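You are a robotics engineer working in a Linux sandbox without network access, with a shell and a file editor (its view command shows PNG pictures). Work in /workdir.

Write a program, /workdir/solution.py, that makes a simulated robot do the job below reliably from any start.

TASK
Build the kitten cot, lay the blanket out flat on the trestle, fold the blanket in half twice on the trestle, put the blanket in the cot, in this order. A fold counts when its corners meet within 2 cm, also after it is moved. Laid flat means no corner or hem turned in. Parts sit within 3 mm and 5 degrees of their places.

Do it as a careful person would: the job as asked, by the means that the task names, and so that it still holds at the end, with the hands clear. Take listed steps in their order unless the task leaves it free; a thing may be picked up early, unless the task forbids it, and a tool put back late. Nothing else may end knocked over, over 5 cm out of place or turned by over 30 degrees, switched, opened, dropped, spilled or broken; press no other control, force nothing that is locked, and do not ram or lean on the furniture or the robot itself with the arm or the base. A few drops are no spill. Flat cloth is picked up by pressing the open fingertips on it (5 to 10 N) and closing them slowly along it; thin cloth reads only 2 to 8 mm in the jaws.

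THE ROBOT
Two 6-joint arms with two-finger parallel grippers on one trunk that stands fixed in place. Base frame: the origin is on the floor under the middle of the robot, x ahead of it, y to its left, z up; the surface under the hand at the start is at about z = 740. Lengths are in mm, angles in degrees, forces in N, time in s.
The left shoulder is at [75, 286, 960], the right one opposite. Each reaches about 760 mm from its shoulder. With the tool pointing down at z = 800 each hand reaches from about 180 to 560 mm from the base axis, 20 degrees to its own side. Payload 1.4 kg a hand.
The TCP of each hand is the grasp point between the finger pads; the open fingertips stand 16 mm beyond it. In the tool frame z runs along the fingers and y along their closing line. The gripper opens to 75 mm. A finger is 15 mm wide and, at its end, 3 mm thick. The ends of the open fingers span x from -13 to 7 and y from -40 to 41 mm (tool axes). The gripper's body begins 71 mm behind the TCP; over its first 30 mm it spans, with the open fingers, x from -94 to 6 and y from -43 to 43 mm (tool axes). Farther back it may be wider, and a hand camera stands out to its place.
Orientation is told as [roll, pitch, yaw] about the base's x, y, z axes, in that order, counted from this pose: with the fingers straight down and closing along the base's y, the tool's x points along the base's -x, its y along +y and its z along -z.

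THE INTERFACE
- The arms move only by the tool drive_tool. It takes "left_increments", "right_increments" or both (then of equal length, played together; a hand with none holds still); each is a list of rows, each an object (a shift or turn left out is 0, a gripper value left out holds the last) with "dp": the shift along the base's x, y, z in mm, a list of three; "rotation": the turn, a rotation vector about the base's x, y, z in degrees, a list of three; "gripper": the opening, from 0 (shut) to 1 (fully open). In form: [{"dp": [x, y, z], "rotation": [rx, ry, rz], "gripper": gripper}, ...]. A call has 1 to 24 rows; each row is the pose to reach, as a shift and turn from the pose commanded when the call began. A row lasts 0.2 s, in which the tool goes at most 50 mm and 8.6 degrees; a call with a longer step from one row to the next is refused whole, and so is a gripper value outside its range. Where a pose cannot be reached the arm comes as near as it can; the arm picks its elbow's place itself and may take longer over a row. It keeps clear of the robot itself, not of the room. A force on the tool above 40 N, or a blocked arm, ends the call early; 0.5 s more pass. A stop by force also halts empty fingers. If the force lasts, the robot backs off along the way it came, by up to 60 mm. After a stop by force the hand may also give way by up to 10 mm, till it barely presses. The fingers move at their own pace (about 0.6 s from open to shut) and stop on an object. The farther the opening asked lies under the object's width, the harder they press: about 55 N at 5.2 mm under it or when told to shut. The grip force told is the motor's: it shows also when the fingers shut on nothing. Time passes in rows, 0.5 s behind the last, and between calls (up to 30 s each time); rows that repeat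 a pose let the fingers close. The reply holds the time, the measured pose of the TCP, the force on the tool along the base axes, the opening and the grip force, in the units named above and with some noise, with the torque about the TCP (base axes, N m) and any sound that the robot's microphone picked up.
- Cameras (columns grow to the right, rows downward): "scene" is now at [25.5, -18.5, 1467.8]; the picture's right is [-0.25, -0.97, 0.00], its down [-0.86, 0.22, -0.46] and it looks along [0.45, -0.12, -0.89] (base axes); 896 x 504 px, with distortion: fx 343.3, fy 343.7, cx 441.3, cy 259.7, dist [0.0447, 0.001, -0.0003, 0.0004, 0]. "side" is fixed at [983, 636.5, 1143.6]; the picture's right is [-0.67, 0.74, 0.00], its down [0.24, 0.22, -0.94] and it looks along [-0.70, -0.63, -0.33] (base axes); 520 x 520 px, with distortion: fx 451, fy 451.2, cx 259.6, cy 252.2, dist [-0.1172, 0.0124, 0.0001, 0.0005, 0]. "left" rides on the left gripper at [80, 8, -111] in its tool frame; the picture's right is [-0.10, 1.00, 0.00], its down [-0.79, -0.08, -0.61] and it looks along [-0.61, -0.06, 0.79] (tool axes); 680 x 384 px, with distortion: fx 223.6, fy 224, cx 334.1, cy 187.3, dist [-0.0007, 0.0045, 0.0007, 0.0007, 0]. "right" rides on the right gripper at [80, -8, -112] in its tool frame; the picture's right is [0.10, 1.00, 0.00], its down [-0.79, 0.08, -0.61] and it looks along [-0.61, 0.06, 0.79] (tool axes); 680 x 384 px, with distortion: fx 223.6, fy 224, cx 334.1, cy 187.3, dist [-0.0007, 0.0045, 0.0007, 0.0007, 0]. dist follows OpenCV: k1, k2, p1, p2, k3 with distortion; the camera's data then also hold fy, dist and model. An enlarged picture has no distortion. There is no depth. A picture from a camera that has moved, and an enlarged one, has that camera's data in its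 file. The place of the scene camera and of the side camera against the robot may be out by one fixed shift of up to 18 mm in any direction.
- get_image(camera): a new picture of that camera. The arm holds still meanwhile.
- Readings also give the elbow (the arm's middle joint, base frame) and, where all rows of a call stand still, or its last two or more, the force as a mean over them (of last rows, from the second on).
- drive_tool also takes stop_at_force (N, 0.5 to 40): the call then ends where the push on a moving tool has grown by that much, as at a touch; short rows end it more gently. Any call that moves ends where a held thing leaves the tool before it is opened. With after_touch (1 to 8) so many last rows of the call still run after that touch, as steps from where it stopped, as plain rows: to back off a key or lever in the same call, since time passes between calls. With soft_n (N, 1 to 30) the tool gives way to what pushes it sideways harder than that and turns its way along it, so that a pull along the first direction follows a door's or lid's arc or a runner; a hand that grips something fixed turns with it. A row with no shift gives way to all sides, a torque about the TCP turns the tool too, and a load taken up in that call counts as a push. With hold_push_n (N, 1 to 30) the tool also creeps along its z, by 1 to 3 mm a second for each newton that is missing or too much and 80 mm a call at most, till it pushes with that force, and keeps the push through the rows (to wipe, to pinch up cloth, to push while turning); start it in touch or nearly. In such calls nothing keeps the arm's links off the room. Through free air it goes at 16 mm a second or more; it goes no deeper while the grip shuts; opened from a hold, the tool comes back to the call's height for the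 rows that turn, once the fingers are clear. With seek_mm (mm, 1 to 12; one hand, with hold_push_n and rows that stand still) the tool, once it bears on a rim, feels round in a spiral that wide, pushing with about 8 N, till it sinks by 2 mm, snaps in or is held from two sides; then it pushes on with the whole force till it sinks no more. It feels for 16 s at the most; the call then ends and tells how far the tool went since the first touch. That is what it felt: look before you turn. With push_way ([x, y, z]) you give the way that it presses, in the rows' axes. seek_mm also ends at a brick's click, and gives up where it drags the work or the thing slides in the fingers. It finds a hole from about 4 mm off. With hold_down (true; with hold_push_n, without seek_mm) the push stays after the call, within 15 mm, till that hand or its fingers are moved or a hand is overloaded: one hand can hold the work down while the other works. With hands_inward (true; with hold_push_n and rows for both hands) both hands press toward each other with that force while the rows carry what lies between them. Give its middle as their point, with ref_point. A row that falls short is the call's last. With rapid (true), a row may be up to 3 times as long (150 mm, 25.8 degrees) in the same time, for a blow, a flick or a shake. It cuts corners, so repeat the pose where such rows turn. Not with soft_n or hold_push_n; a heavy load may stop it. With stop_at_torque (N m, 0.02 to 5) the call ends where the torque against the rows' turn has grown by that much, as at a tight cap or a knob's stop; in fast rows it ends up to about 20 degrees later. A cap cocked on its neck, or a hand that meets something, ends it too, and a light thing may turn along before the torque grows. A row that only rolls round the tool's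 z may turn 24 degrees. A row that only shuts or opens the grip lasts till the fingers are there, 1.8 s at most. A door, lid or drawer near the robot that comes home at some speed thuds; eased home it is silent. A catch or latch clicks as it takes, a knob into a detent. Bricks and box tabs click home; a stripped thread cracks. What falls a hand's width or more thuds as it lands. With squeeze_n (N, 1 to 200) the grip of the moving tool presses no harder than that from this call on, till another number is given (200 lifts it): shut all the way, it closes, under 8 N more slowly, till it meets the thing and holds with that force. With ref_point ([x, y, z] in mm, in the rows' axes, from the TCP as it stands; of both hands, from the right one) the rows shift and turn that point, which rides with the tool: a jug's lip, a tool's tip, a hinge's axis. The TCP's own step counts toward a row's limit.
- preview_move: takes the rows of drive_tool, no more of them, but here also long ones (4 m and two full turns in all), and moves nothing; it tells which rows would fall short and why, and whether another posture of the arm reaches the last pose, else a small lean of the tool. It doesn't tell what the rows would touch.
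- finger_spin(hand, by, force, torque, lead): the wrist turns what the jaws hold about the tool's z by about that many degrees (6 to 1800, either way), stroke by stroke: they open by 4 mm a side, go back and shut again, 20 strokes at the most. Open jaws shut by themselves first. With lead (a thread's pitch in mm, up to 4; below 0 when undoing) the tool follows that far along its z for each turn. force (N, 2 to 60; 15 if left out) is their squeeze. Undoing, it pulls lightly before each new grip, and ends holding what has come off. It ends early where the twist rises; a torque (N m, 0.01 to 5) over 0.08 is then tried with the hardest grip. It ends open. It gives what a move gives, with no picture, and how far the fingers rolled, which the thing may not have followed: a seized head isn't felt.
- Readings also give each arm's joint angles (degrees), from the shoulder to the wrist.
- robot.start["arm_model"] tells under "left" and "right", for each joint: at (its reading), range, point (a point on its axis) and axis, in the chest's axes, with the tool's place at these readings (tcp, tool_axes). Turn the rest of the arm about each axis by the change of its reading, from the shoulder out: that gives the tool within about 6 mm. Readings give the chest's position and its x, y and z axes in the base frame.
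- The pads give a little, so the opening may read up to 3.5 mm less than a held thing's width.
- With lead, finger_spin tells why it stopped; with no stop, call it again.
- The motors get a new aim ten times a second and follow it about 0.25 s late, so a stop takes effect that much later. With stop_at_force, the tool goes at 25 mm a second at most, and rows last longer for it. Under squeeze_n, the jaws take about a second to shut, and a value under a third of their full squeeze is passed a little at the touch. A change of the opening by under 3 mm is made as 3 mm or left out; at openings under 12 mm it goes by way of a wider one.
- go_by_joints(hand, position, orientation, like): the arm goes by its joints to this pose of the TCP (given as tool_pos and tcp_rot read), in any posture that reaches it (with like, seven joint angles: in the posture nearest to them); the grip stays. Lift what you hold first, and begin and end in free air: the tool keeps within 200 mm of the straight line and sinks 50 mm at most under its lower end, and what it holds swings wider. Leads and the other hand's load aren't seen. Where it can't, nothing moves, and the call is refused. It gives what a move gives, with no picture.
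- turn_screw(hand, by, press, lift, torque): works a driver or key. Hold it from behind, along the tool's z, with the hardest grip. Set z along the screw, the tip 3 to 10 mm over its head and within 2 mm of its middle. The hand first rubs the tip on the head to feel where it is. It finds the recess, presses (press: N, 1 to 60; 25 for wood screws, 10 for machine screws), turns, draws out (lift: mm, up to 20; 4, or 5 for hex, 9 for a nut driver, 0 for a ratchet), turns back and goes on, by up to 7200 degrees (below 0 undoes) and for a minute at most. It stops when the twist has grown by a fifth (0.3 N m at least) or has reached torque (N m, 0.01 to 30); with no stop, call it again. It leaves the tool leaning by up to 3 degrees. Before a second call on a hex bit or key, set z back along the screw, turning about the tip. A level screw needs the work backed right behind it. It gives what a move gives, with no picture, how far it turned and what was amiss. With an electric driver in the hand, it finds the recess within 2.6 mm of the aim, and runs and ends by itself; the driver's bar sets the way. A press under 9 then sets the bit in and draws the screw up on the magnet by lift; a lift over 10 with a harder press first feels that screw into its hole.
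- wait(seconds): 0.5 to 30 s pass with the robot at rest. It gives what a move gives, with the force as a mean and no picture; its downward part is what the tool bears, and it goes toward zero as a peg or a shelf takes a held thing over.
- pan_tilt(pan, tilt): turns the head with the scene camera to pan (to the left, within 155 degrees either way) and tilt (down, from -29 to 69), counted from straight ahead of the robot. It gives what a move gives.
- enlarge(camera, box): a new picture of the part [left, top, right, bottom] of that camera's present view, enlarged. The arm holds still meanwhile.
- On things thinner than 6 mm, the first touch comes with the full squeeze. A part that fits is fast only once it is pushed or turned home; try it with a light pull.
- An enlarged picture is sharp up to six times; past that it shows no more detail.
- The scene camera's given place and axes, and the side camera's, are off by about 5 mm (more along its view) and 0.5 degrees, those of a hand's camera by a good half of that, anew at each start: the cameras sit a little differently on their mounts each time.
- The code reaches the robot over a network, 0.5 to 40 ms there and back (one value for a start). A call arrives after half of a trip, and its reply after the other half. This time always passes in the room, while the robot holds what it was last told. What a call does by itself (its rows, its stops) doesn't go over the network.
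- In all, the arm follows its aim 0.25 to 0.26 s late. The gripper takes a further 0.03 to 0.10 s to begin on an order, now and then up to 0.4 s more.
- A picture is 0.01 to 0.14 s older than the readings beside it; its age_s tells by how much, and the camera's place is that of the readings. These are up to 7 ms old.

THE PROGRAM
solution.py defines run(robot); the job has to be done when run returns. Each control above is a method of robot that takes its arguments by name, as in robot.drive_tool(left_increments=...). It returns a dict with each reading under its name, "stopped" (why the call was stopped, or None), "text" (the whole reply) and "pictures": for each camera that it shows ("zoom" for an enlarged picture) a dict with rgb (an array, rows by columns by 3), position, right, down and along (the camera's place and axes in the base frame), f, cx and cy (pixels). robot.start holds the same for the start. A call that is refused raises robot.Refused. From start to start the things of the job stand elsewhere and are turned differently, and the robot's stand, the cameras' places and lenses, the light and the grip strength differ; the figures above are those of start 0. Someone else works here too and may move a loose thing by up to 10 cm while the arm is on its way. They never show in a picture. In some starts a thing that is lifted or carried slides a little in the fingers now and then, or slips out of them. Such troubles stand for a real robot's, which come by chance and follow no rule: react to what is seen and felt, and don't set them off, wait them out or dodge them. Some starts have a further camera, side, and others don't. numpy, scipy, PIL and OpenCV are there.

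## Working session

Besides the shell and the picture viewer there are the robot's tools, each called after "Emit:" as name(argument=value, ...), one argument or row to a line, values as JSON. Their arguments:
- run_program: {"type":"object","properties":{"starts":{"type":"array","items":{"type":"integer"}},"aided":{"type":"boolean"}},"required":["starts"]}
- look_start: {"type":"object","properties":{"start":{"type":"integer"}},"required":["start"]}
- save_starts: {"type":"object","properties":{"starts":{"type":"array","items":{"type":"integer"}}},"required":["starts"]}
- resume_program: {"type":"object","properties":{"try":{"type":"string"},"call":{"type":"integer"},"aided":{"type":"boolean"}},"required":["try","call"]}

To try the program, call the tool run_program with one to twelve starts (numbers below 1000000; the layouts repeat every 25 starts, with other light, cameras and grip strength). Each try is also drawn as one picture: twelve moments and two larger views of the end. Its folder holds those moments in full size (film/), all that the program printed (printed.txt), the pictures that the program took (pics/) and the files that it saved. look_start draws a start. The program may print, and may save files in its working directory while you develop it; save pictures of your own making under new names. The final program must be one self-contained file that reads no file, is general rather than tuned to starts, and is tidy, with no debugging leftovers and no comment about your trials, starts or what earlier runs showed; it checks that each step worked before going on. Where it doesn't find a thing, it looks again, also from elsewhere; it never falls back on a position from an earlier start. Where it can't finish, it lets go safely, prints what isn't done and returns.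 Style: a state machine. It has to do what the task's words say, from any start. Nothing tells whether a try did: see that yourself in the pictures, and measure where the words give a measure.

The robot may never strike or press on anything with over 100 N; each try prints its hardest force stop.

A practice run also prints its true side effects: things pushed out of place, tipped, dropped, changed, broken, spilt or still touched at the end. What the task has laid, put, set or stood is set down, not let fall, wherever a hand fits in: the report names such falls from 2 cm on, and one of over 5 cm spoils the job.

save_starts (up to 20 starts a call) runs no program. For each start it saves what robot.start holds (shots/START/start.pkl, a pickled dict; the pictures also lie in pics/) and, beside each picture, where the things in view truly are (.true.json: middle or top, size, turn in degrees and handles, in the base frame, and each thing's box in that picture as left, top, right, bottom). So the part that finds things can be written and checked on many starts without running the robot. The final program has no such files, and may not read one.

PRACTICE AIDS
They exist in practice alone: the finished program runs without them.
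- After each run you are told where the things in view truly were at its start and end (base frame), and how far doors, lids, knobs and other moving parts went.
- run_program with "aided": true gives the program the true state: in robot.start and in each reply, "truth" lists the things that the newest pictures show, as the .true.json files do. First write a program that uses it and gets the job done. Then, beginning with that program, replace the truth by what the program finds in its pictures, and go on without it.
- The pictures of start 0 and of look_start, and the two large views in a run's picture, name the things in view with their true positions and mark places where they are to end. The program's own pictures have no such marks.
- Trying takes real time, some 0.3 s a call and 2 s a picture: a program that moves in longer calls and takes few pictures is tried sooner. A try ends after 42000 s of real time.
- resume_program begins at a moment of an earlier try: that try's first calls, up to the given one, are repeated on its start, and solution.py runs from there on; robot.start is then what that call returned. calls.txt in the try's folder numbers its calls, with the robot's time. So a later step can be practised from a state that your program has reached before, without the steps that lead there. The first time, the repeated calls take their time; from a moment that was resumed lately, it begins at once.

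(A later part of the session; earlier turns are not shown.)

```bash
cd /workdir && cat src/i_fold.py src/j_job.py
```

```text
# ---------------------------------------------------------------- folding

Q = dict(lead=11, grip=24, inset=16, splay=45, nod=30, d=36, narrow=40, short=42, end=125, hangturn=0, drag=10, low=18, wide=45)


def rectangle(outline, way):
    """Where the four sides of an outline meet, counter-clockwise from the near right as seen along a heading."""
    points = outline.points[:, :2]
    box = cv2.boxPoints(cv2.minAreaRect(points.astype(np.float32))).astype(float)
    box = np.array([box[np.argmax(unit(box - box.mean(0)) @ toward(way + angle)[:2])] for angle in (-135, -45, 45, 135)])

    def side(start, end, across):
        run, inset = (points - start) @ unit(end - start), (points - start) @ unit(across - start)
        near = points[(inset < 50) & (run > 35) & (run < 120)]
        if len(near) < 10:
            raise Trouble("the blanket doesn't lie as a rectangle")
        x, y, *point = cv2.fitLine(near.astype(np.float32), cv2.DIST_HUBER, 0, 0.01, 0.01).ravel()
        return -y, x, np.dot((-y, x), point)

    lines = np.array([(side(corner, before, after), side(corner, after, before))
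                      for before, corner, after in zip(np.roll(box, 1, 0), box, np.roll(box, -1, 0))])
    return np.array([at_height(np.linalg.solve(pair[:, :2], pair[:, 2]), TABLE_Z) for pair in lines])


def misfit(outline, way, size):
    """By how many mm an outline's sides miss a size, and by how many it strays from sharp corners and fair sides."""
    if abs(outline.area / np.prod(size) - 1) < 0.2:
        with contextlib.suppress(Trouble):
            corners = rectangle(outline, way)
            sides = np.roll(corners, -1, 0) - corners
            dents = np.abs(np.cross(unit(sides), outline.points[:, None] - corners)[..., 2]).min(1)
            gaps = norm((outline.points[:, None] - corners)[..., :2]).min(0)
            trace("misfit", norm(sides), dents.max(), gaps)
            return np.abs(norm(sides) - np.tile(size, 2)).max(), max(dents.max() / 2, gaps.max())
    return np.inf, np.inf


class Fold:
    """The way of the hands that bring one edge of the lying blanket over onto the opposite one.

    corners run counter-clockwise from the right end of the edge that is lifted, as seen along the fold;
    sides tells for each hand whether it takes the left end (1) or the right one (-1).
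    """

    def __init__(self, corners, sides, layers, drag):
        self.sides, self.layers, self.grip = sides, layers, Q["grip"] + 3 * layers
        start, end = corners[[0, 3]].mean(0), corners[[1, 2]].mean(0)
        self.way, self.length = heading(end - start), norm(end - start)
        self.ends = {hand: corners[(3 + side) // 2] - drag * toward(self.way) for hand, side in sides.items()}
        self.nips = {hand: corner_nip(corners[(3 + 3 * side) // 2], self.way - 45 * side, layers).facing(self.way)
                     for hand, side in sides.items()}
        lying, free, half = self.length / 2 + 25, self.length - self.grip, norm(corners[3] - corners[0]) / 2 - 17
        line = self.length - drag - lying - 42
        high = np.interp(lying, *trailing(free, np.linspace(0, free - 1, 50)))
        course = [(12 + line / 4, 0.4 * high), (0.6 * line, 0.75 * high), (line, high), (line + 10, free - lying + 35)]
        self.lift = {hand: [self.station(start, (run, side * half, up), side, 0, give=30) for run, up in course]
                     for hand, side in sides.items()}
        for row in self.lift.values():
            row[-1].shown = np.array(list(self.ends.values()))

    def station(self, origin, offset, side, share, **options):
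        """The fingers turn from the hanging cloth to the lying one as the share of it that lies grows."""
        return Station(origin + turn(EZ, self.way) @ offset, self.way + Q["splay"] * side * share, -Q["nod"] * share,
                       np.array([0.4, 0.15, 0.25]) + 0.5 * (share == 1), sway=-25 * side * (1 - share), **options)

    def descent(self):
        free = self.length / 2 - self.grip
        course = [(*trailing(free, share * free, 0.25), share) for share in (0, 0.15, 0.4, 0.65)] + [(free, 11, 1)]
        return {hand: [self.station(self.ends[hand], (run - self.length / 2, -side * Q["inset"], up + 6 * self.layers), side, share,
                                    opening=20, margin=4, give=0) for run, up, share in course] for hand, side in self.sides.items()}

    def course(self):
        return {hand: self.lift[hand][2:] + row[2::2] for hand, row in self.descent().items()}


class Transfer:
    """The way of the hands that carry the folded blanket by the ends of its open long edge and lay it across the cot."""

    def __init__(self, corners):
        held, free = corners[1:3].mean(0), corners[[0, 3]].mean(0)
        way, self.sides = heading(free - held), {"left": -1, "right": 1}
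        self.start, self.length = frame(turn(EZ, way), held), norm(free - held)
        self.half, self.hanging = norm(corners[1] - held) - Q["narrow"], self.length - Q["short"]
        self.nips = {hand: Squeeze(corners[(3 - side) // 2], way - 45 * side, Q["d"]).facing(way) for hand, side in self.sides.items()}

    def bed(self, cot):
        """Where in the cot the held edge is to lie."""
        return max((cot @ frame(turn(EZ, way)) @ shift(-self.length / 2, 0, COT_FLOOR) for way in (0, 180)), key=lambda bed: -bed[1, 1])

    def strain(self, cot):
        """How far the hands must stretch, huddle up to the body or turn, to lay the blanket in a cot that stands so."""
        bed = self.bed(cot)
        points = apply(bed, [[(run, side * self.half, 0) for run in (self.length, 30)] for side in self.sides.values()])
        reach = norm((points - [[ARM_BASE[hand]] for hand in self.sides])[..., :2])
        return (((np.maximum(reach - 560, 0) / 50) ** 2 + (np.maximum(270 - points[..., 0], 0) / 25) ** 2).sum()
                + (heading(-bed[:3, 0]) / 30) ** 2)

    def stations(self, place, course):
        """The hands turn from the lying cloth to the hanging one as they rise."""
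        return {hand: [Station(apply(place, (run, side * self.half, up)), heading(place[:3, 0]) + 45 * side * (1 - Q["hangturn"] * share), 0,
                               (0.4, 0.2, 0.5 - 0.2 * share), opening=40 - 20 * share, margin=4, give=30 * int(share))
                       for run, up in course for share in [np.clip(up / 100 - 0.3, 0, 1)]] for hand, side in self.sides.items()}

    def lift(self, cot):
        rise = self.stations(self.start, [(70, 110), (0.6 * self.length, self.hanging - 20), (0.6 * self.length, self.hanging + 100)])
        over = self.stations(self.bed(cot), [(0.6 * self.length, self.hanging + 80), (self.length + Q["drag"], self.hanging + 20)])
        return {hand: rise[hand] + over[hand] for hand in HANDS}

    def descent(self, cot):
        course = [trailing(self.hanging, share * self.hanging) for share in (0.05, 0.2, 0.4, 0.6, 0.75)]
        return self.stations(self.bed(cot), [(self.length + Q["drag"] - run, up) for run, up in course] + [(Q["short"] - 8, Q["low"])])

    def course(self, cot):
        return {hand: self.lift(cot)[hand][2::2] + self.descent(cot)[hand][2::3] for hand in HANDS}


class Folder:
    """Folds the flat blanket twice and lays it in the cot."""

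    def __init__(self, cloth):
        self.cloth, self.rig, self.scene = cloth, cloth.rig, cloth.scene

    def fold(self, folds, lead):
        """Makes the easiest of some folds; lead tells how far the corners are to land from those that are seen."""
        cloth, rig = self.cloth, self.rig
        fold = min(folds, key=lambda fold: cloth.effort(fold.nips, fold.course())) if folds[1:] else folds[0]
        trace("fold", fold.sides, fold.ends)
        cloth.take(fold.nips, fold.course())
        cloth.carry(fold.lift, pace=0.4)
        tips = [t for t in cloth.look().tips() if t.score > 0.02]
        moves = {}
        for hand, side in fold.sides.items():
            seen = [at_height(t.point - fold.ends[hand], 0) for t in tips if abs(wrap(t.inward - fold.way + 135 * side)) < 25]
            if seen and min(map(norm, seen)) < 70:
                moves[hand] = min(seen, key=norm)
        trace("moves", moves)
        if not moves:
            raise Trouble("the corners that are to be met are not in sight")
        for hand in HANDS:
            fold.ends[hand] += moves[hand if hand in moves else OTHER[hand]] + turn(EZ, fold.way) @ lead
        paths = cloth.plan(fold.descent(), cloth.flips)[0]
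        for part in (slice(0, 1), slice(1, 3), slice(3, 5)):
            rig.move({hand: path[part] for hand, path in paths.items()}, pace=0.35, bias=rig.sag(HANDS, 0.6))
            trace("stage", stage=(cloth, fold))
        rig.settle(HANDS, 4, 1)
        trace("stage", stage=(cloth, fold))
        cloth.let_go({hand: fold.way + 45 * side for hand, side in fold.sides.items()})

    def fold_once(self, corners):
        """Folds the near half onto the far one, which it first draws as near as it may lie."""
        crease, back = (corners[[0, 3]] + corners[[1, 2]]) / 2, unit(corners[0] - corners[1])
        drag = max(drag for drag in range(0, 221, 5) if not drag or (self.scene.on_table(crease + drag * back, 35).all()
                                                                     and (crease + drag * back)[:, 0].min() > 255))
        self.fold([Fold(corners, {"left": 1, "right": -1}, 1, drag)], (0, -Q["lead"], 0))

    def fold_twice(self, corners):
        drag = np.clip(-50 - corners[1, 1], 30, LONG / 2 - 15)
        self.fold([Fold(np.roll(corners, 1, 0), {"left": side, "right": -side}, 2, drag) for side in (1, -1)], (0, 0, 0))

    def tuck_in(self, corners):
        cloth, rig, cot, transfer = self.cloth, self.rig, self.scene.cot, Transfer(corners)
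        cloth.take(transfer.nips, transfer.course(cot))
        trace("taken", tuck=cloth)
        cloth.carry(transfer.lift(cot), pace=0.4)
        rig.stay(HANDS, bias=rig.sag(HANDS, 0.7), rows=4)
        trace("over", tuck=cloth)
        cloth.carry(transfer.descent(cot), pace=0.4)
        trace("laid", tuck=cloth)
        cloth.flips, way = {}, heading(transfer.bed(cot)[:3, 0])
        rig.stay(HANDS, dict.fromkeys(HANDS, (10, Q["wide"])), rows=6, more=True)
        rig.move({hand: shift(100 * EZ - 10 * toward(way - 45 * side)) @ rig.goal[hand] for hand, side in transfer.sides.items()}, pace=0.4)


# ---------------------------------------------------------------- the job

class State(enum.Enum):
    """The steps of the job in their order, each with the number of times that it may be begun."""

    SURVEY = "find the things", 3
    FETCH_BOARD = "take the boards from the rack", 10
    PASS_BOARD = "pass the boards from hand to hand", 16
    INSERT_BOARD = "slide the boards into the cot's posts", 10
    CHECK_BOARD = "check that the boards are seated", 10
    MAKE_ROOM = "make room for the blanket", 5
    SPREAD = "lay the blanket out flat", 12
    FOLD_ONCE = "fold the blanket in half", 8
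    FOLD_TWICE = "fold the blanket in half again", 8
    DRAW_COT_NEAR = "draw the cot up to the blanket", 8
    TUCK_IN = "put the blanket in the cot", 6
    TIDY_UP = "slide the cot and the rack back", 4
    INSPECT = "check how the blanket lies", 40
    WITHDRAW = "take the hands clear", 3
    DONE = "", 0

    def __init__(self, task, attempts):
        self.task, self.attempts = task, attempts


# How a step needs the blanket to lie: its size, and how far the sides and the corners may be from that.
NEEDS = {State.FOLD_ONCE: ((392, 515), 14, 13), State.FOLD_TWICE: ((200, 525), 30, 30),
         State.DRAW_COT_NEAR: ((205, 265), 40, 35), State.TUCK_IN: ((205, 265), 40, 35)}


class Job:
    """The state machine: each state has a method that does its step, checks it and names the next state."""

    def __init__(self, robot):
        self.rig = Rig(robot)
        self.scene = Scene(self.rig)
        self.builder, self.cloth = Builder(self.rig, self.scene), Cloth(self.rig, self.scene)
        self.spreader, self.folder = Spreader(self.cloth), Folder(self.cloth)
        self.begun, self.setbacks = dict.fromkeys(State, 0), dict.fromkeys(State, 0)
        self.homes = self.outline = self.due = None

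    def run(self, state=State.SURVEY):
        while self.begun[state] < state.attempts:
            self.begun[state] += 1
            trace("STATE", state.name, job=(self, state))
            try:
                following = getattr(self, state.name.lower())()
                self.setbacks[state], state = 0, following
            except Exception as trouble:
                print("Could not %s: %s." % (state.task, trouble))
                trace("", why(trouble), quiet=True)
                self.setbacks[state] += 1
                state = self.recover(state)
        if state is not State.DONE:
            self.give_up(state)

    def recover(self, state):
        """Gets the hands into a safe state after a setback, and names the state to go on from."""
        if state in (State.FETCH_BOARD, State.PASS_BOARD, State.INSERT_BOARD):
            self.builder.back_off()
            return State.PASS_BOARD if self.builder.holder else State.CHECK_BOARD if self.builder.placed else State.FETCH_BOARD
        if state in (State.MAKE_ROOM, State.DRAW_COT_NEAR, State.TIDY_UP):
            self.builder.back_off()
        if state in (State.SPREAD, State.FOLD_ONCE, State.FOLD_TWICE, State.TUCK_IN):
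            self.cloth.put_down()
            return State.INSPECT
        return state

    def give_up(self, state):
            if self.builder.holder:
                self.builder.put_back(self.board())
            self.scene.rest(which=2)
        steps = list(State)
        print("Not done: %s." % "; ".join(step.task for step in steps[steps.index(state):-1]))

    def board(self):
        return next(name for name in BOARDS if name not in self.scene.seated)

    def survey(self):
        self.scene.survey()
        self.homes = {name: getattr(self.scene, name) for name in ("cot", "rack", "leaflet")}
        return State.FETCH_BOARD

    def fetch_board(self):
        scene, name = self.scene, self.board()
        if self.setbacks[State.FETCH_BOARD]:
            scene.rest(which=2)
            scene.find_cot()
            self.rig.look()
            scene.seek_rack([other for other in BOARDS if other not in scene.seated])
        self.builder.bring_within_reach(name)
        self.builder.fetch(name)
        return State.PASS_BOARD

    def pass_board(self):
        if self.builder.can_insert(self.board()):
            return State.INSERT_BOARD
        self.builder.pass_on(self.board())
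        return State.PASS_BOARD

    def insert_board(self):
        self.builder.insert(self.board())
        return State.CHECK_BOARD

    def check_board(self):
        self.builder.check_seat(self.board())
        return State.FETCH_BOARD if len(self.scene.seated) < len(BOARDS) else State.MAKE_ROOM

    def make_room(self):
        """Slides the rack, the leaflet and the cot aside as far as the flat blanket needs it."""
        scene, cloth = self.scene, self.cloth
        aside = shift(-100 * scene.table[:3, 1]) @ self.homes["cot"]
        scene.find_cot()
        cloth.choose_spot(cot=aside, rack=None, leaflet=nudge(self.homes["leaflet"], scene.table)[1])
        spot = Boxes([(cloth.spot, np.r_[HEM - 500 * EZ, HEM + 500 * EZ])])

        def crowded(cot):
            return max(min(45, spot.distance(apply(aside, COT_RIM)).min()) - spot.distance(apply(cot, COT_RIM)).min(), 0)

        if spot.distance(apply(scene.rack, RACK)).min() < 70 and self.setbacks[State.MAKE_ROOM] < 2:
            scene.find_empty_rack()
            places = np.concatenate([frame(turn(EZ, yaw) @ scene.rack[:3, :3], scene.places(15, 40)) for yaw in range(-30, 31, 15)])
            points = apply(places, RACK)
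            costs = (np.maximum(120 - spot.distance(points).min(1), 0) + astray(places, scene.rack, RACK) / 4
                     + 1e3 * ~(scene.on_table(points, 10) & (scene.room(points, rack=None) > 40) & (points[..., 0] > 230)).all(1))
            self.builder.slide_rack(places[np.argsort(costs)[:200]])
        if spot.distance(apply(scene.leaflet, FOOT_LINE)).min() < 40 and astray(scene.leaflet, self.homes["leaflet"], FOOT_LINE) < 10:
            self.builder.nudge_leaflet()
        for allowed in (8, 12, 20):
            if crowded(scene.cot) > allowed and self.setbacks[State.MAKE_ROOM] < 3:
                self.builder.drag_cot(lambda cot: crowded(cot) / 5 + astray(cot, self.homes["cot"]) / 60, 4000, 160)
        cloth.choose_spot()
        return State.INSPECT

    def inspect(self):
        """Goes on to the step that is due if the blanket lies as that step needs it, or else lays it out anew."""
        self.outline, state = self.cloth.look(), self.due
        if state in NEEDS and self.setbacks[state] < 2:
            size, *allowed = NEEDS[state]
            if np.less(misfit(self.outline, self.cloth.way(), size), allowed).all():
                return state
        self.setbacks.update(dict.fromkeys(NEEDS, 0))
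        return State.SPREAD

    def corners(self):
        return rectangle(self.outline, self.cloth.way())

    def spread(self):
        self.due = State.FOLD_ONCE
        self.spreader.spread(self.outline, self.setbacks[State.SPREAD] % 3 == 2)
        return State.INSPECT

    def fold_once(self):
        self.folder.fold_once(self.corners())
        self.due = State.FOLD_TWICE
        return State.INSPECT

    def fold_twice(self):
        self.folder.fold_twice(self.corners())
        self.due = State.DRAW_COT_NEAR
        return State.INSPECT

    def draw_cot_near(self):
        """Slides the cot to where both hands reach into it."""
        scene, transfer = self.scene, Transfer(self.corners())
        scene.find_cot()
        places = np.concatenate([frame(turn(EZ, yaw) @ self.homes["cot"][:3, :3], scene.places(10, 150)) for yaw in range(-120, -59, 10)])
        places = places[np.abs(norm(places[:, :3, 3] - self.outline.points.mean(0)) - 380) < 70]
        places = places[self.builder.free_for_cot(places, 30)]
        self.builder.steer_cot(min(places, key=lambda cot: transfer.strain(cot) + astray(cot, scene.cot) / 100), 22)
        self.due = State.TUCK_IN
        return State.INSPECT

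    def tuck_in(self):
        self.folder.tuck_in(self.corners())
        return State.TIDY_UP

    def tidy_up(self):
        scene, homes = self.scene, self.homes
        scene.heap = None
        scene.find_cot()
        self.builder.steer_cot(homes["cot"], 25)
        for allowed in (20, 30):
            if astray(scene.rack, homes["rack"], RACK) > allowed:
                scene.find_empty_rack()
                self.builder.slide_rack([homes["rack"]])
        return State.WITHDRAW

    def withdraw(self):
        self.scene.rest(which=2)
        return State.DONE


def run(robot):
    Job(robot).run()
```

```bash
cd /workdir && cat src/e_survey.py
```

```text
# ---------------------------------------------------------------- finding the things

HAND_MARKS = np.array([(0, 38, 0), (0, -38, 0), (86, 0, -120)], float)
STANDING = ((0.01, 0.01, 5), (20, 20, 0.05))
RESTS = [np.array(q, float) for q in ((135, 35, 55, 80, 0, 0), (-15, 5, 80, 75, 0, 0), (100, -12, 95, 80, 0, 0))]


def rest_pose(hand, which=0):
    return tool_pose(hand, RESTS[which] * (SIDE[hand], 1, 1, 1, 1, 1))


def colour_masks(picture):
    red, blue = tints(picture.rgb)
    light = cv2.GaussianBlur(picture.rgb[..., 1], (0, 0), 0.8)
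    green = (red < -0.11) & (blue > -0.42) & (blue < -0.04)
    level = np.median(light[green]) if green.any() else 100.0
    return {"green": green, "lawn": (red < 0) & (blue < -0.45),
            "wood": (red > 0.13) & (red < 0.5) & (blue < -0.3),
            "cloth": (red > 0.17) & (blue > -0.14) & (red + blue > 0.17),
            "white": (np.abs(red - 0.02) < 0.11) & (blue > -0.26) & (light > min(1.05 * level, 150))}


def largest(mask, share=1.0):
    """The largest patch of a mask, with those that have a given share of its size."""
    labels = ndimage.label(mask)[0]
    sizes = np.bincount(labels.ravel(), mask.ravel())
    return (sizes >= max(share * sizes.max(), 1))[labels]


def opened(mask, size):
    return cv2.morphologyEx(mask.view(np.uint8), cv2.MORPH_OPEN, np.ones((size, size), np.uint8)).view(bool)


class Outline:
    """The blanket's silhouette, laid onto the trestle: points 2 mm apart, counter-clockwise."""

    def __init__(self, picture, on_table, needed=True, level=TABLE_Z + 4):
        self.picture, self.points = picture, np.zeros((0, 3))
        mask = opened(colour_masks(picture)["cloth"], 3).view(np.uint8)
        mask = cv2.morphologyEx(mask, cv2.MORPH_CLOSE, np.ones((3, 3), np.uint8))
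        rims = [picture.on_level(rim[:, 0], level) for rim in
                cv2.findContours(mask, cv2.RETR_EXTERNAL, cv2.CHAIN_APPROX_NONE)[0] if len(rim) > 60]
        rims = [rim for rim in rims if on_table(rim).mean() > 0.5 and abs(enclosed(rim)) > 8000]
        if rims:
            rim = max(rims, key=lambda rim: abs(enclosed(rim)))
            rim = ndimage.gaussian_filter1d(rim if enclosed(rim) > 0 else rim[::-1], 1.5, axis=0, mode="wrap")
            rim = np.r_[rim, rim[:1]]
            run = np.r_[0, np.cumsum(norm(np.diff(rim, axis=0)))]
            self.points = np.stack([np.interp(np.arange(0, run[-1] - 1, 2.0), run, c) for c in rim.T], 1)
            self.area = enclosed(self.points)
        elif needed:
            raise Unseen("the blanket is not in sight")

    def tips(self):
        """The points where the outline sticks out, the most corner-like first."""
        points, tips = self.points, []
        bend = turning(points, 12)
        for index in np.flatnonzero((bend == ndimage.maximum_filter1d(bend, 21, mode="wrap")) & (bend > 35)):
            near = (index + np.arange(-4, 5)) % len(points)
            tips.append(Tip(points, near[np.argmax(turning(points, 4)[near])]))
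        return sorted(tips, key=lambda tip: -tip.score)

    def hem(self, corner, goal):
        """For what share of 30 cm a hem can be followed from a corner toward a point, on the trestle or on other layers."""
        along, runs = unit(at_height(goal - corner, 0)), np.arange(30, 330, 5)
        red = np.log(cv2.GaussianBlur(self.picture.rgb[..., 0], (0, 0), 1.2) + 5)
        strip = sample(red, self.picture.pixels(corner + runs[:, None, None] * along + np.arange(-122, 123)[:, None] * np.cross(EZ, along)))
        steps = ndimage.maximum_filter1d(np.clip(np.abs(strip[:, 4:] - strip[:, :-4]) / 0.03 - 1, 0, 1), 7, 1)
        slants, bows = block(np.arange(-80, 81, 2), np.arange(-80, 81, 8), [0]).T[:2, :, None]
        return steps[np.arange(len(runs)), (120 + runs / 330 * (slants + bows * (1 - runs / 330))).astype(int)].mean(1).max()


class Tip:
    """A point of an outline, with the two edges that meet there and how much it looks like a true corner."""

    def __init__(self, points, index):
        self.index, self.point = index, points[index]
        arms = [points[(index + way * np.arange(2, 16)) % len(points)] for way in (1, -1)]
        self.edges = unit([arm[-4:].mean(0) - arm[:4].mean(0) for arm in arms])
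        self.inward = heading(self.edges.sum(0))
        self.angle = np.degrees(np.arccos(self.edges[0] @ self.edges[1]))
        self.bow = max(np.abs(np.cross(edge, arm - arm.mean(0))[:, 2]).max() for edge, arm in zip(self.edges, arms))
        self.score = np.exp(-((self.angle - 88) / 22) ** 2 - (self.bow / 1.5) ** 2)


def turning(points, span):
    """By how many degrees a closed line turns left over a span of points on either side."""
    before, after = points - np.roll(points, span, 0), np.roll(points, -span, 0) - points
    return np.degrees(np.arctan2(np.cross(before, after)[:, 2], (before * after).sum(1)))


def enclosed(points):
    return np.cross(points, np.roll(points, -1, 0))[:, 2].sum() / 2


class Scene:
    """Where the things of the job are, as far as they have been seen."""

    def __init__(self, rig):
        self.rig = rig
        self.table = self.table_size = self.cot = self.leaflet = self.rack = self.heap = None
        self.boards, self.seated, self.sightings = {}, [], {hand: [] for hand in HANDS}

    def boxes(self, *left_out):
        items = [(pose, np.concatenate(BOARDS[name])) for name, pose in self.boards.items() if name not in left_out]
        if self.cot is not None and "cot" not in left_out:
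            items += [(self.cot, part) for part in COT_BOXES]
        if self.heap is not None and "blanket" not in left_out:
            items.append(self.heap)
        if self.rack is not None and "rack" not in left_out:
            items.append((self.rack, RACK))
        if self.leaflet is not None and "leaflet" not in left_out:
            items.append((self.leaflet @ frame(turn(EX, -26.6)), block((-210, 210), (0, 110), (0, 297))))
        return BODY + Boxes(items + ([] if "table" in left_out else TABLE_TOP.items))

    def room(self, points, **moved):
        """How far points on the trestle are from the things that stand on it, some of which may be thought of as moved."""
        things = ((moved.get(name, getattr(self, name)), part) for name, part in (("cot", COT_RIM), ("rack", RACK), ("leaflet", LEAFLET[0])))
        return Boxes((pose, np.r_[part - 500 * EZ, part + 500 * EZ]) for pose, part in things if pose is not None).distance(points)

    def rest(self, hands=HANDS, which=0):
        self.rig.travel({hand: rest_pose(hand, which) for hand in hands}, self.boxes())

    def step_aside(self, hands, points):
        """Moves arms as little as it takes for the head camera to see the points."""
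        rig, goals = self.rig, {}
        for hand in hands:
            if sight(rig.view.eye, points, rig.balls(hand)).min() > 12:
                continue
            now = rig.posture(hand)
            joints = np.array([(SIDE[hand] * swing, *bends, 0, np.clip(now[5] + SIDE[hand] * swing - now[0], -100, 100))
                               for swing in range(-40, 146, 5)
                               for bends in ((-12, 110, 70), (10, 95, 65), (35, 60, 70), (60, 30, 60))], float)
            balls = arm_balls(hand, joints)
            costs = (np.abs(joints - now).max(1) + 6 * np.maximum(15 - sight(rig.view.eye, points, balls).min(1), 0)
                     + 1e3 * (np.minimum(clearance(balls, self.boxes()), between(balls, rig.balls(OTHER[hand]))) < 35))
            goals[hand] = tool_pose(hand, joints[np.argmin(costs)])
        if goals:
            rig.travel(goals, self.boxes())

    def make_way(self, hand, poses):
        """Takes the other arm out of the way of a hand that is to go to these poses."""
        rig = self.rig
        balls = arm_balls(hand, solve_arm(hand, np.asarray(poses))[0], load=rig.load[hand])
        for which in (2, 0):
            if between(balls, rig.balls(OTHER[hand])).min() < 80:
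                self.rest([OTHER[hand]], which)

    def close_up(self, subjects, points, camera="scene"):
        """A close-up of some things, in which the robot and the other boards count as hidden."""
        rig = self.rig
        picture = rig.close_up(points, 8, camera)
        solids = [apply(pose, part * (1.02, 1.6, 1.03)) for name, pose in self.boards.items() if name not in subjects
                  for part in BOARDS[name]]
        for hand in HANDS:
            if "cot" in subjects and len(rig.load[hand]):
                solids.append(apply(rig.pose(hand), rig.load[hand][:, None, :3] + block(*[(-8, 8)] * 3)).reshape(-1, 3))
            picture.hidden |= shade(picture, arm_balls(hand, rig.joints(hand), rig.gap(hand)), 3 if hand == camera else 9)
        picture.hidden |= fill(picture, solids + ([] if camera in HANDS else [BEAM + 3 * EX]))
        return picture

    def view_from(self, hand, name, pose):
        """Views of a board over the cot by a hand's camera, whose place is taken from the cot."""
        solids = [apply(pose, part) for part in BOARDS[name]]
        picture = self.close_up([name], np.concatenate([apply(self.cot, COT_RIM), *solids]), hand)
        seen, support = fit_shape([(picture, wooden(picture), COT)], self.cot, (25, 8), (1, 6), solids, 1.0)
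        trace("view", support, (inverse(self.cot) @ seen)[:3, 3], turn_vector((inverse(self.cot) @ seen)[:3, :3]))
        if support < 0.5:
            return []
        picture.pose = self.cot @ inverse(seen) @ picture.pose
        face = [part[part[:, 1] * apply(inverse(pose), picture.eye)[1] > 0] for part in BOARDS[name]]
        return [(picture, looks(picture), parts) for parts in (face, BOARDS[name])]

    def see_board(self, name, guess, loose, lookout=None):
        """The pose of a board near a guess, or None; a second view may come from the lookout hand."""
        picture = self.close_up([name], apply(guess, np.concatenate(BOARDS[name])))
        picture.hidden |= fill(picture, [apply(pose, solid) for pose, solid in ((self.rack, RACK), (self.leaflet, LEAFLET[0]))
                                         if pose is not None])
        views = [(picture, colourless(picture), BOARDS[name])] + (self.view_from(lookout, name, guess) if lookout else [])
        sides = [apply(self.cot, part) for part in COT_BOXES[1:]]
        for picture, _, _ in views:
            picture.hidden |= fill(picture, [side for side in sides if apply(inverse(guess), side)[:, 2].max() > 0
                                             and guess[2, 3] < TABLE_Z + POST_TOP + 25])
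        pose, support = fit_shape(views, guess, (24, 6), loose, swelling=1.0)
        trace("board", name, support, (inverse(guess) @ pose)[:3, 3], turn_vector((inverse(guess) @ pose)[:3, :3]), board=name, pose=inverse(self.cot) @ pose, show=(picture, BOARDS[name], pose))
        return pose if support > (0.7 if len(views) > 1 else 0.55) else None

    def balance_colours(self):
        """Scales the colours so that the robot's own grey beam has none."""
        view = self.rig.view
        pixels = view.pixels(block(np.linspace(60, 135, 12), np.linspace(-200, 200, 40), [900]))
        colour = np.median(sample(cv2.blur(view.rgb, (5, 5)), pixels[view.shows(pixels, 3)]), 0)
        if np.isfinite(colour).all():
            self.rig.gains = self.rig.gains * np.clip(colour[1] / colour, 0.8, 1.25)

    def find_table(self, view):
        top = largest(opened(colour_masks(view)["green"], 5), 0.06)
        if top.sum() < 0.04 * top.size:
            return False
        rim = np.concatenate(cv2.findContours(top.view(np.uint8), cv2.RETR_EXTERNAL, cv2.CHAIN_APPROX_NONE)[0])
        centre, size, angle = cv2.minAreaRect(view.on_level(rim[:, 0], TABLE_Z)[:, :2].astype(np.float32))
        angle += 90 * (size[0] > size[1])
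        angle += 180 * (toward(angle)[:2] @ centre < 0)
        self.table, self.table_size = frame(turn(EZ, angle), at_height(centre, TABLE_Z)), np.sort(size)
        return True

    def face_table(self):
        """Turns the head to the trestle, where it then stays."""
        rig = self.rig
        for pan in (None, 0, 50, -50):
            if pan is not None:
                rig.reading = rig.robot.pan_tilt(pan=pan, tilt=55)
            if self.find_table(rig.look()):
                ahead = unit(at_height(self.table[:3, 3], 0)) + self.table[:3, 0]
                rig.reading = rig.robot.pan_tilt(pan=float(heading(ahead)) - 4, tilt=55)
                if self.find_table(rig.look()):
                    return
        raise Unseen("the trestle is not in sight")

    def places(self, step, inset):
        x, y = self.table_size / 2 - inset
        return apply(self.table, block(np.arange(-x, x, step), np.arange(-y, y, step), [0]))

    def evidence(self, colour, against, hidden=()):
        """+1 where the head camera shows a colour, -1 where it shows one that speaks against it, else 0."""
        view = self.rig.view
        masks = colour_masks(view)
        unseen = fill(view, [BEAM, *hidden])
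        for hand in HANDS:
            unseen |= shade(view, self.rig.balls(hand), 6)
            shoulder, elbow = arm_points(hand, self.rig.joints(hand))[0][:2]
            unseen |= shade(view, (np.linspace(shoulder, elbow, 8), np.full(8, 40)))
        return (masks[colour].astype(np.float32) - np.any([masks[name] for name in ("green", "lawn", *against)], 0)) * ~unseen

    def behind_leaflet(self):
        return [] if self.leaflet is None else [apply(self.leaflet, LEAFLET[0] * (1.04, 1.1, 1.03) + (0, -8, 0))]

    def expect_cot(self, pose):
        self.cot = pose
        self.boards.update({name: pose @ SEATS[name] for name in self.seated})

    def find_cot(self):
        """Measures the cot where it is expected, or else searches the trestle for it."""
        best = 0.5, None
        for guess in (self.cot, None):
            if guess is None:
                guess, _ = search_shape(self.rig.look(), COT, self.evidence("wood", () if self.seated else ("white", "cloth"), self.behind_leaflet()),
                                        self.places(30, 120), np.arange(0, 180, 10))
                old = self.table[:3, 0] if self.cot is None else self.cot[:3, 1]
                guess = guess @ frame(turn(EZ, 180 * (guess[:3, 1] @ old < 0)))
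            picture = self.close_up(("cot", *self.seated), apply(guess, np.concatenate(COT)))
            for reach in (30, 50):
                boards = [apply(guess @ SEATS[name], part * (1.02, 1.6, 1.03)) for name in self.seated for part in BOARDS[name]]
                guess, support = fit_shape([(picture, wooden(picture), COT)], guess, (reach, 10),
                                           (2, 20) if self.cot is None else STANDING, boards)
                trace("cot", guess[:3, 3], heading(guess[:3, 0]), support)
                best = max(best, (support, guess), key=lambda found: found[0])
                if support > 0.8:
                    return self.expect_cot(guess)
        if best[1] is None:
            raise Unseen("the cot is not in sight")
        self.expect_cot(best[1])

    def level_camera(self):
        """Corrects the head camera so that the cot stands level on the trestle."""
        rig = self.rig
        change = shift(rig.view.eye) @ frame(turn(np.degrees(np.cross(self.cot[:3, 2], EZ)))) @ shift(-rig.view.eye)
        change = shift(0, 0, TABLE_Z - (change @ self.cot)[2, 3]) @ change
        rig.correction, rig.view.pose, self.cot = (change @ pose for pose in (rig.correction, rig.view.pose, self.cot))

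    def find_leaflet(self):
        view = self.rig.view
        yaws = heading(self.table[:3, 0]) - 90 + np.arange(-48, 49, 8)
        pose, score = search_shape(view, LEAFLET, self.evidence("white", ["cloth"]), self.places(25, 130), yaws)
        if score > 0.4:
            pose, support = fit_shape([(view, colourless(view), LEAFLET)], pose, (40, 12), STANDING)
            trace("leaflet", pose[:3, 3], heading(pose[:3, 0]), score, support)
            self.leaflet = pose

    def find_rack(self, names):
        """Finds the rack by the boards that still stand in it."""
        parts = [apply(RACK_SLOT[name], part) for name in names for part in BOARDS[name]]
        hidden = [apply(pose, part) for name, pose in self.boards.items() if name not in names for part in BOARDS[name]]
        view = self.rig.view
        evidence = self.evidence("white", ["cloth"], hidden + self.behind_leaflet())
        evidence *= fill(view, [apply(self.table, block(*[(-s / 2 + 8, s / 2 - 8) for s in self.table_size], [0]))])
        places = self.places(14, 60)
        near = cv2.dilate(opened(evidence > 0, 2).view(np.uint8), np.ones((31, 31), np.uint8))
        places = places[sample(near, view.pixels(places + 50 * EZ)) > 0]
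        if not len(places):
            return False
        pose, score = search_shape(view, parts, evidence, places, np.arange(0, 360, 6))
        picture = self.rig.close_up(apply(pose, np.concatenate(parts)), 8)
        pose, support = fit_shape([(picture, colourless(picture), parts)], pose, (14, 5), ((0.2, 0.2, 4), (15, 15, 1)))
        trace("rack", pose[:3, 3], heading(pose[:3, 0]), score, support)
        if support > 0.55:
            self.rack = pose
            self.boards.update({name: pose @ RACK_SLOT[name] for name in names})
        return support > 0.55

    def seek_rack(self, names):
        for which in range(len(RESTS)):
            if which:
                self.rest(which=which)
                self.rig.look()
            if self.find_rack(names):
                return
        raise Unseen("the boards are not in sight")

    def find_empty_rack(self):
        """Measures the empty rack where it was last seen, or else searches around that place."""
        self.step_aside(HANDS, apply(self.rack, RACK))
        for guess in (self.rack, None):
            if guess is None:
                places = self.places(14, 40)
                guess, _ = search_shape(self.rig.look(), EMPTY_RACK, self.evidence("wood", ("white", "cloth"), [apply(self.cot, np.concatenate(COT))]),
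                                        places[norm(places - self.rack[:3, 3]) < 260], heading(self.rack[:3, 0]) + np.arange(-80, 81, 10))
            picture = self.close_up(["rack"], apply(guess, RACK * (1.4, 1.6, 1)))
            guess, support = fit_shape([(picture, wooden(picture), EMPTY_RACK)], guess, (24, 8), STANDING)
            trace("empty rack", guess[:3, 3], heading(guess[:3, 0]), support)
            if support > 0.45:
                self.rack = guess
                return
        raise Unseen("the rack is not in sight")

    def see_hand(self, hand, reach):
        """The pose of a hand as the head camera sees it, or None."""
        rig = self.rig
        pose = rig.pose(hand)
        parts, rest = gripper_shape(hand, rig.gap(hand))
        picture = rig.close_up(apply(pose, np.concatenate(parts)), 16)
        pose, support = fit_shape([(picture, dark_grey(picture), parts)], pose, (reach,), (3, 8),
                                  [apply(pose, part) for part in rest])
        pose, support = fit_shape([(picture, dark_grey(picture), parts)], pose, (reach / 2, 5), (3, 8),
                                  [apply(pose, part) for part in rest])
        trace("hand", hand, pose[:3, 3] - rig.pose(hand)[:3, 3], support)
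        return pose if support > 0.65 else None

    def showing_postures(self, hand, count):
        """Varied postures over the work in which the head camera sees the fingers and the hand's camera."""
        rig, eye, rng = self.rig, self.rig.view.eye, np.random.default_rng(count)
        spots = apply(self.table, rng.uniform((-330, -480, 60), (60, 420, 230), (40000, 3)))
        turns = Rotation.from_euler("xyz", rng.uniform(-1, 1, (len(spots), 3)) * (50, 60, 130), True).as_matrix()
        poses = frame(turns @ DOWN, spots)
        joints, slack = rig.solve(hand, poses)
        joints, poses = joints[slack > 12], poses[slack > 12]
        marks = apply(poses, HAND_MARKS)
        behind = eye + (marks - eye) * (eye[2] - TABLE_Z) / (eye[2] - marks[..., 2:])
        facing = np.einsum("nij,ni->nj", poses[:, :3, :3], unit(eye - poses[:, :3, 3]))
        centres, radii = arm_balls(hand, joints, fingers=False)
        joints = joints[self.on_table(behind, 40).all(1)
                        & ((behind[..., 0] > 240) | (np.abs(behind[..., 1]) > 620)).all(1)
                        & (facing[:, 2] > -0.75) & (np.abs(facing[:, 1]) < 0.75)
                        & (sight(eye, behind, (centres[:, :-2], radii[:-2])).min(1) > 22)
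                        & (sight(eye, behind, rig.balls(OTHER[hand])).min(1) > 30)
                        & (clearance(arm_balls(hand, joints), self.boxes()) > 40)]
        spread = np.c_[joints[:, 3:] * (1, 1, 0.5), tool_pose(hand, joints)[:, :3, 3] / 3]
        chosen = [np.argmin(norm(spread - spread.mean(0)))]
        while len(chosen) < count:
            nearest = np.min([norm(spread - spread[i]) for i in chosen], 0)
            chosen.append(np.argsort(nearest)[int(0.97 * len(nearest))])
        trace("postures", hand, len(joints))
        tour = [rig.joints(hand)]
        while chosen:
            tour.append(joints[chosen.pop(int(np.argmin(np.abs(joints[chosen] - tour[-1]).max(1))))])
        return tour[1:]

    def check_hand(self, hand, reach=14):
        """Adds a sighting of a hand, if there is one to be had, and refits its arm's calibration."""
        rig, seen = self.rig, self.see_hand(hand, reach)
        if seen is None:
            return
        marks = apply(seen, HAND_MARKS)
        self.sightings[hand].append((rig.told(hand), marks))
        told, marks = map(np.array, zip(*self.sightings[hand]))
        rays = unit(marks - rig.view.eye)

        def misses(values):
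            error = apply(tool_pose(hand, Calibration(hand, values).joints(told)), HAND_MARKS) - marks - 3.0 * rays
            error -= 0.7 * rays * (error * rays).sum(-1, keepdims=True)
            return np.r_[np.ravel(error / (1 + (error / 3) ** 2) ** 0.25) / 1.5, values / Calibration.SPREAD]

        fit = optimize.least_squares(misses, rig.calibration[hand].values, x_scale=Calibration.SPREAD)
        trace("calibration", hand, len(told), fit.x[:9], fit.cost)
        aim = rig.calibration[hand].told(rig.posture(hand))
        rig.calibration[hand] = Calibration(hand, fit.x)
        rig.goal[hand] = tool_pose(hand, rig.calibration[hand].joints(aim))

    def calibrate(self):
        """Shows each hand to the head camera in several postures."""
        rig = self.rig
        for hand in HANDS:
            for count in (7, 10):
                if len(self.sightings[hand]) < 5:
                    for posture in self.showing_postures(hand, count):
                        rig.travel({hand: tool_pose(hand, posture)}, self.boxes(), {hand: 75}, more=True)
                        rig.stay([hand])
                        self.check_hand(hand, 40 if len(self.sightings[hand]) < 3 else 20)
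            if len(self.sightings[hand]) < 4:
                raise Trouble("the %s hand was not seen well enough" % hand)
            self.rest([hand], 2)

    def find_blanket(self):
        """The blanket's outline, from a close-up of where it was or else from a search of the trestle."""
        rig = self.rig
        for search in (self.heap is None, True):
            if search:
                around = Outline(rig.look(), self.on_table).points
            else:
                around = apply(self.heap[0], self.heap[1] * (1, 1, 0))
            picture = rig.close_up(around, 14)
            outline = Outline(picture, self.on_table, search)
            if len(outline.points) and picture.shows(picture.pixels(outline.points), 3).all():
                break
        self.expect_blanket(outline.points)
        return outline

    def expect_blanket(self, points):
        centre, size, angle = cv2.minAreaRect(np.asarray(points)[:, :2].astype(np.float32))
        self.heap = (frame(turn(EZ, angle), at_height(centre, TABLE_Z)),
                     block(*[(-s / 2, s / 2) for s in size], (0, 75)))

    def on_table(self, points, inset=0.0):
        return (np.abs(apply(inverse(self.table), points)[..., :2]) < self.table_size / 2 - inset).all(-1)

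    def survey(self):
        self.balance_colours()
        self.rest()
        self.face_table()
        self.find_cot()
        self.level_camera()
        self.find_table(self.rig.view)
        self.find_leaflet()
        self.find_blanket()
        self.seek_rack(list(BOARDS))
        self.rest(which=2)
        self.calibrate()
```

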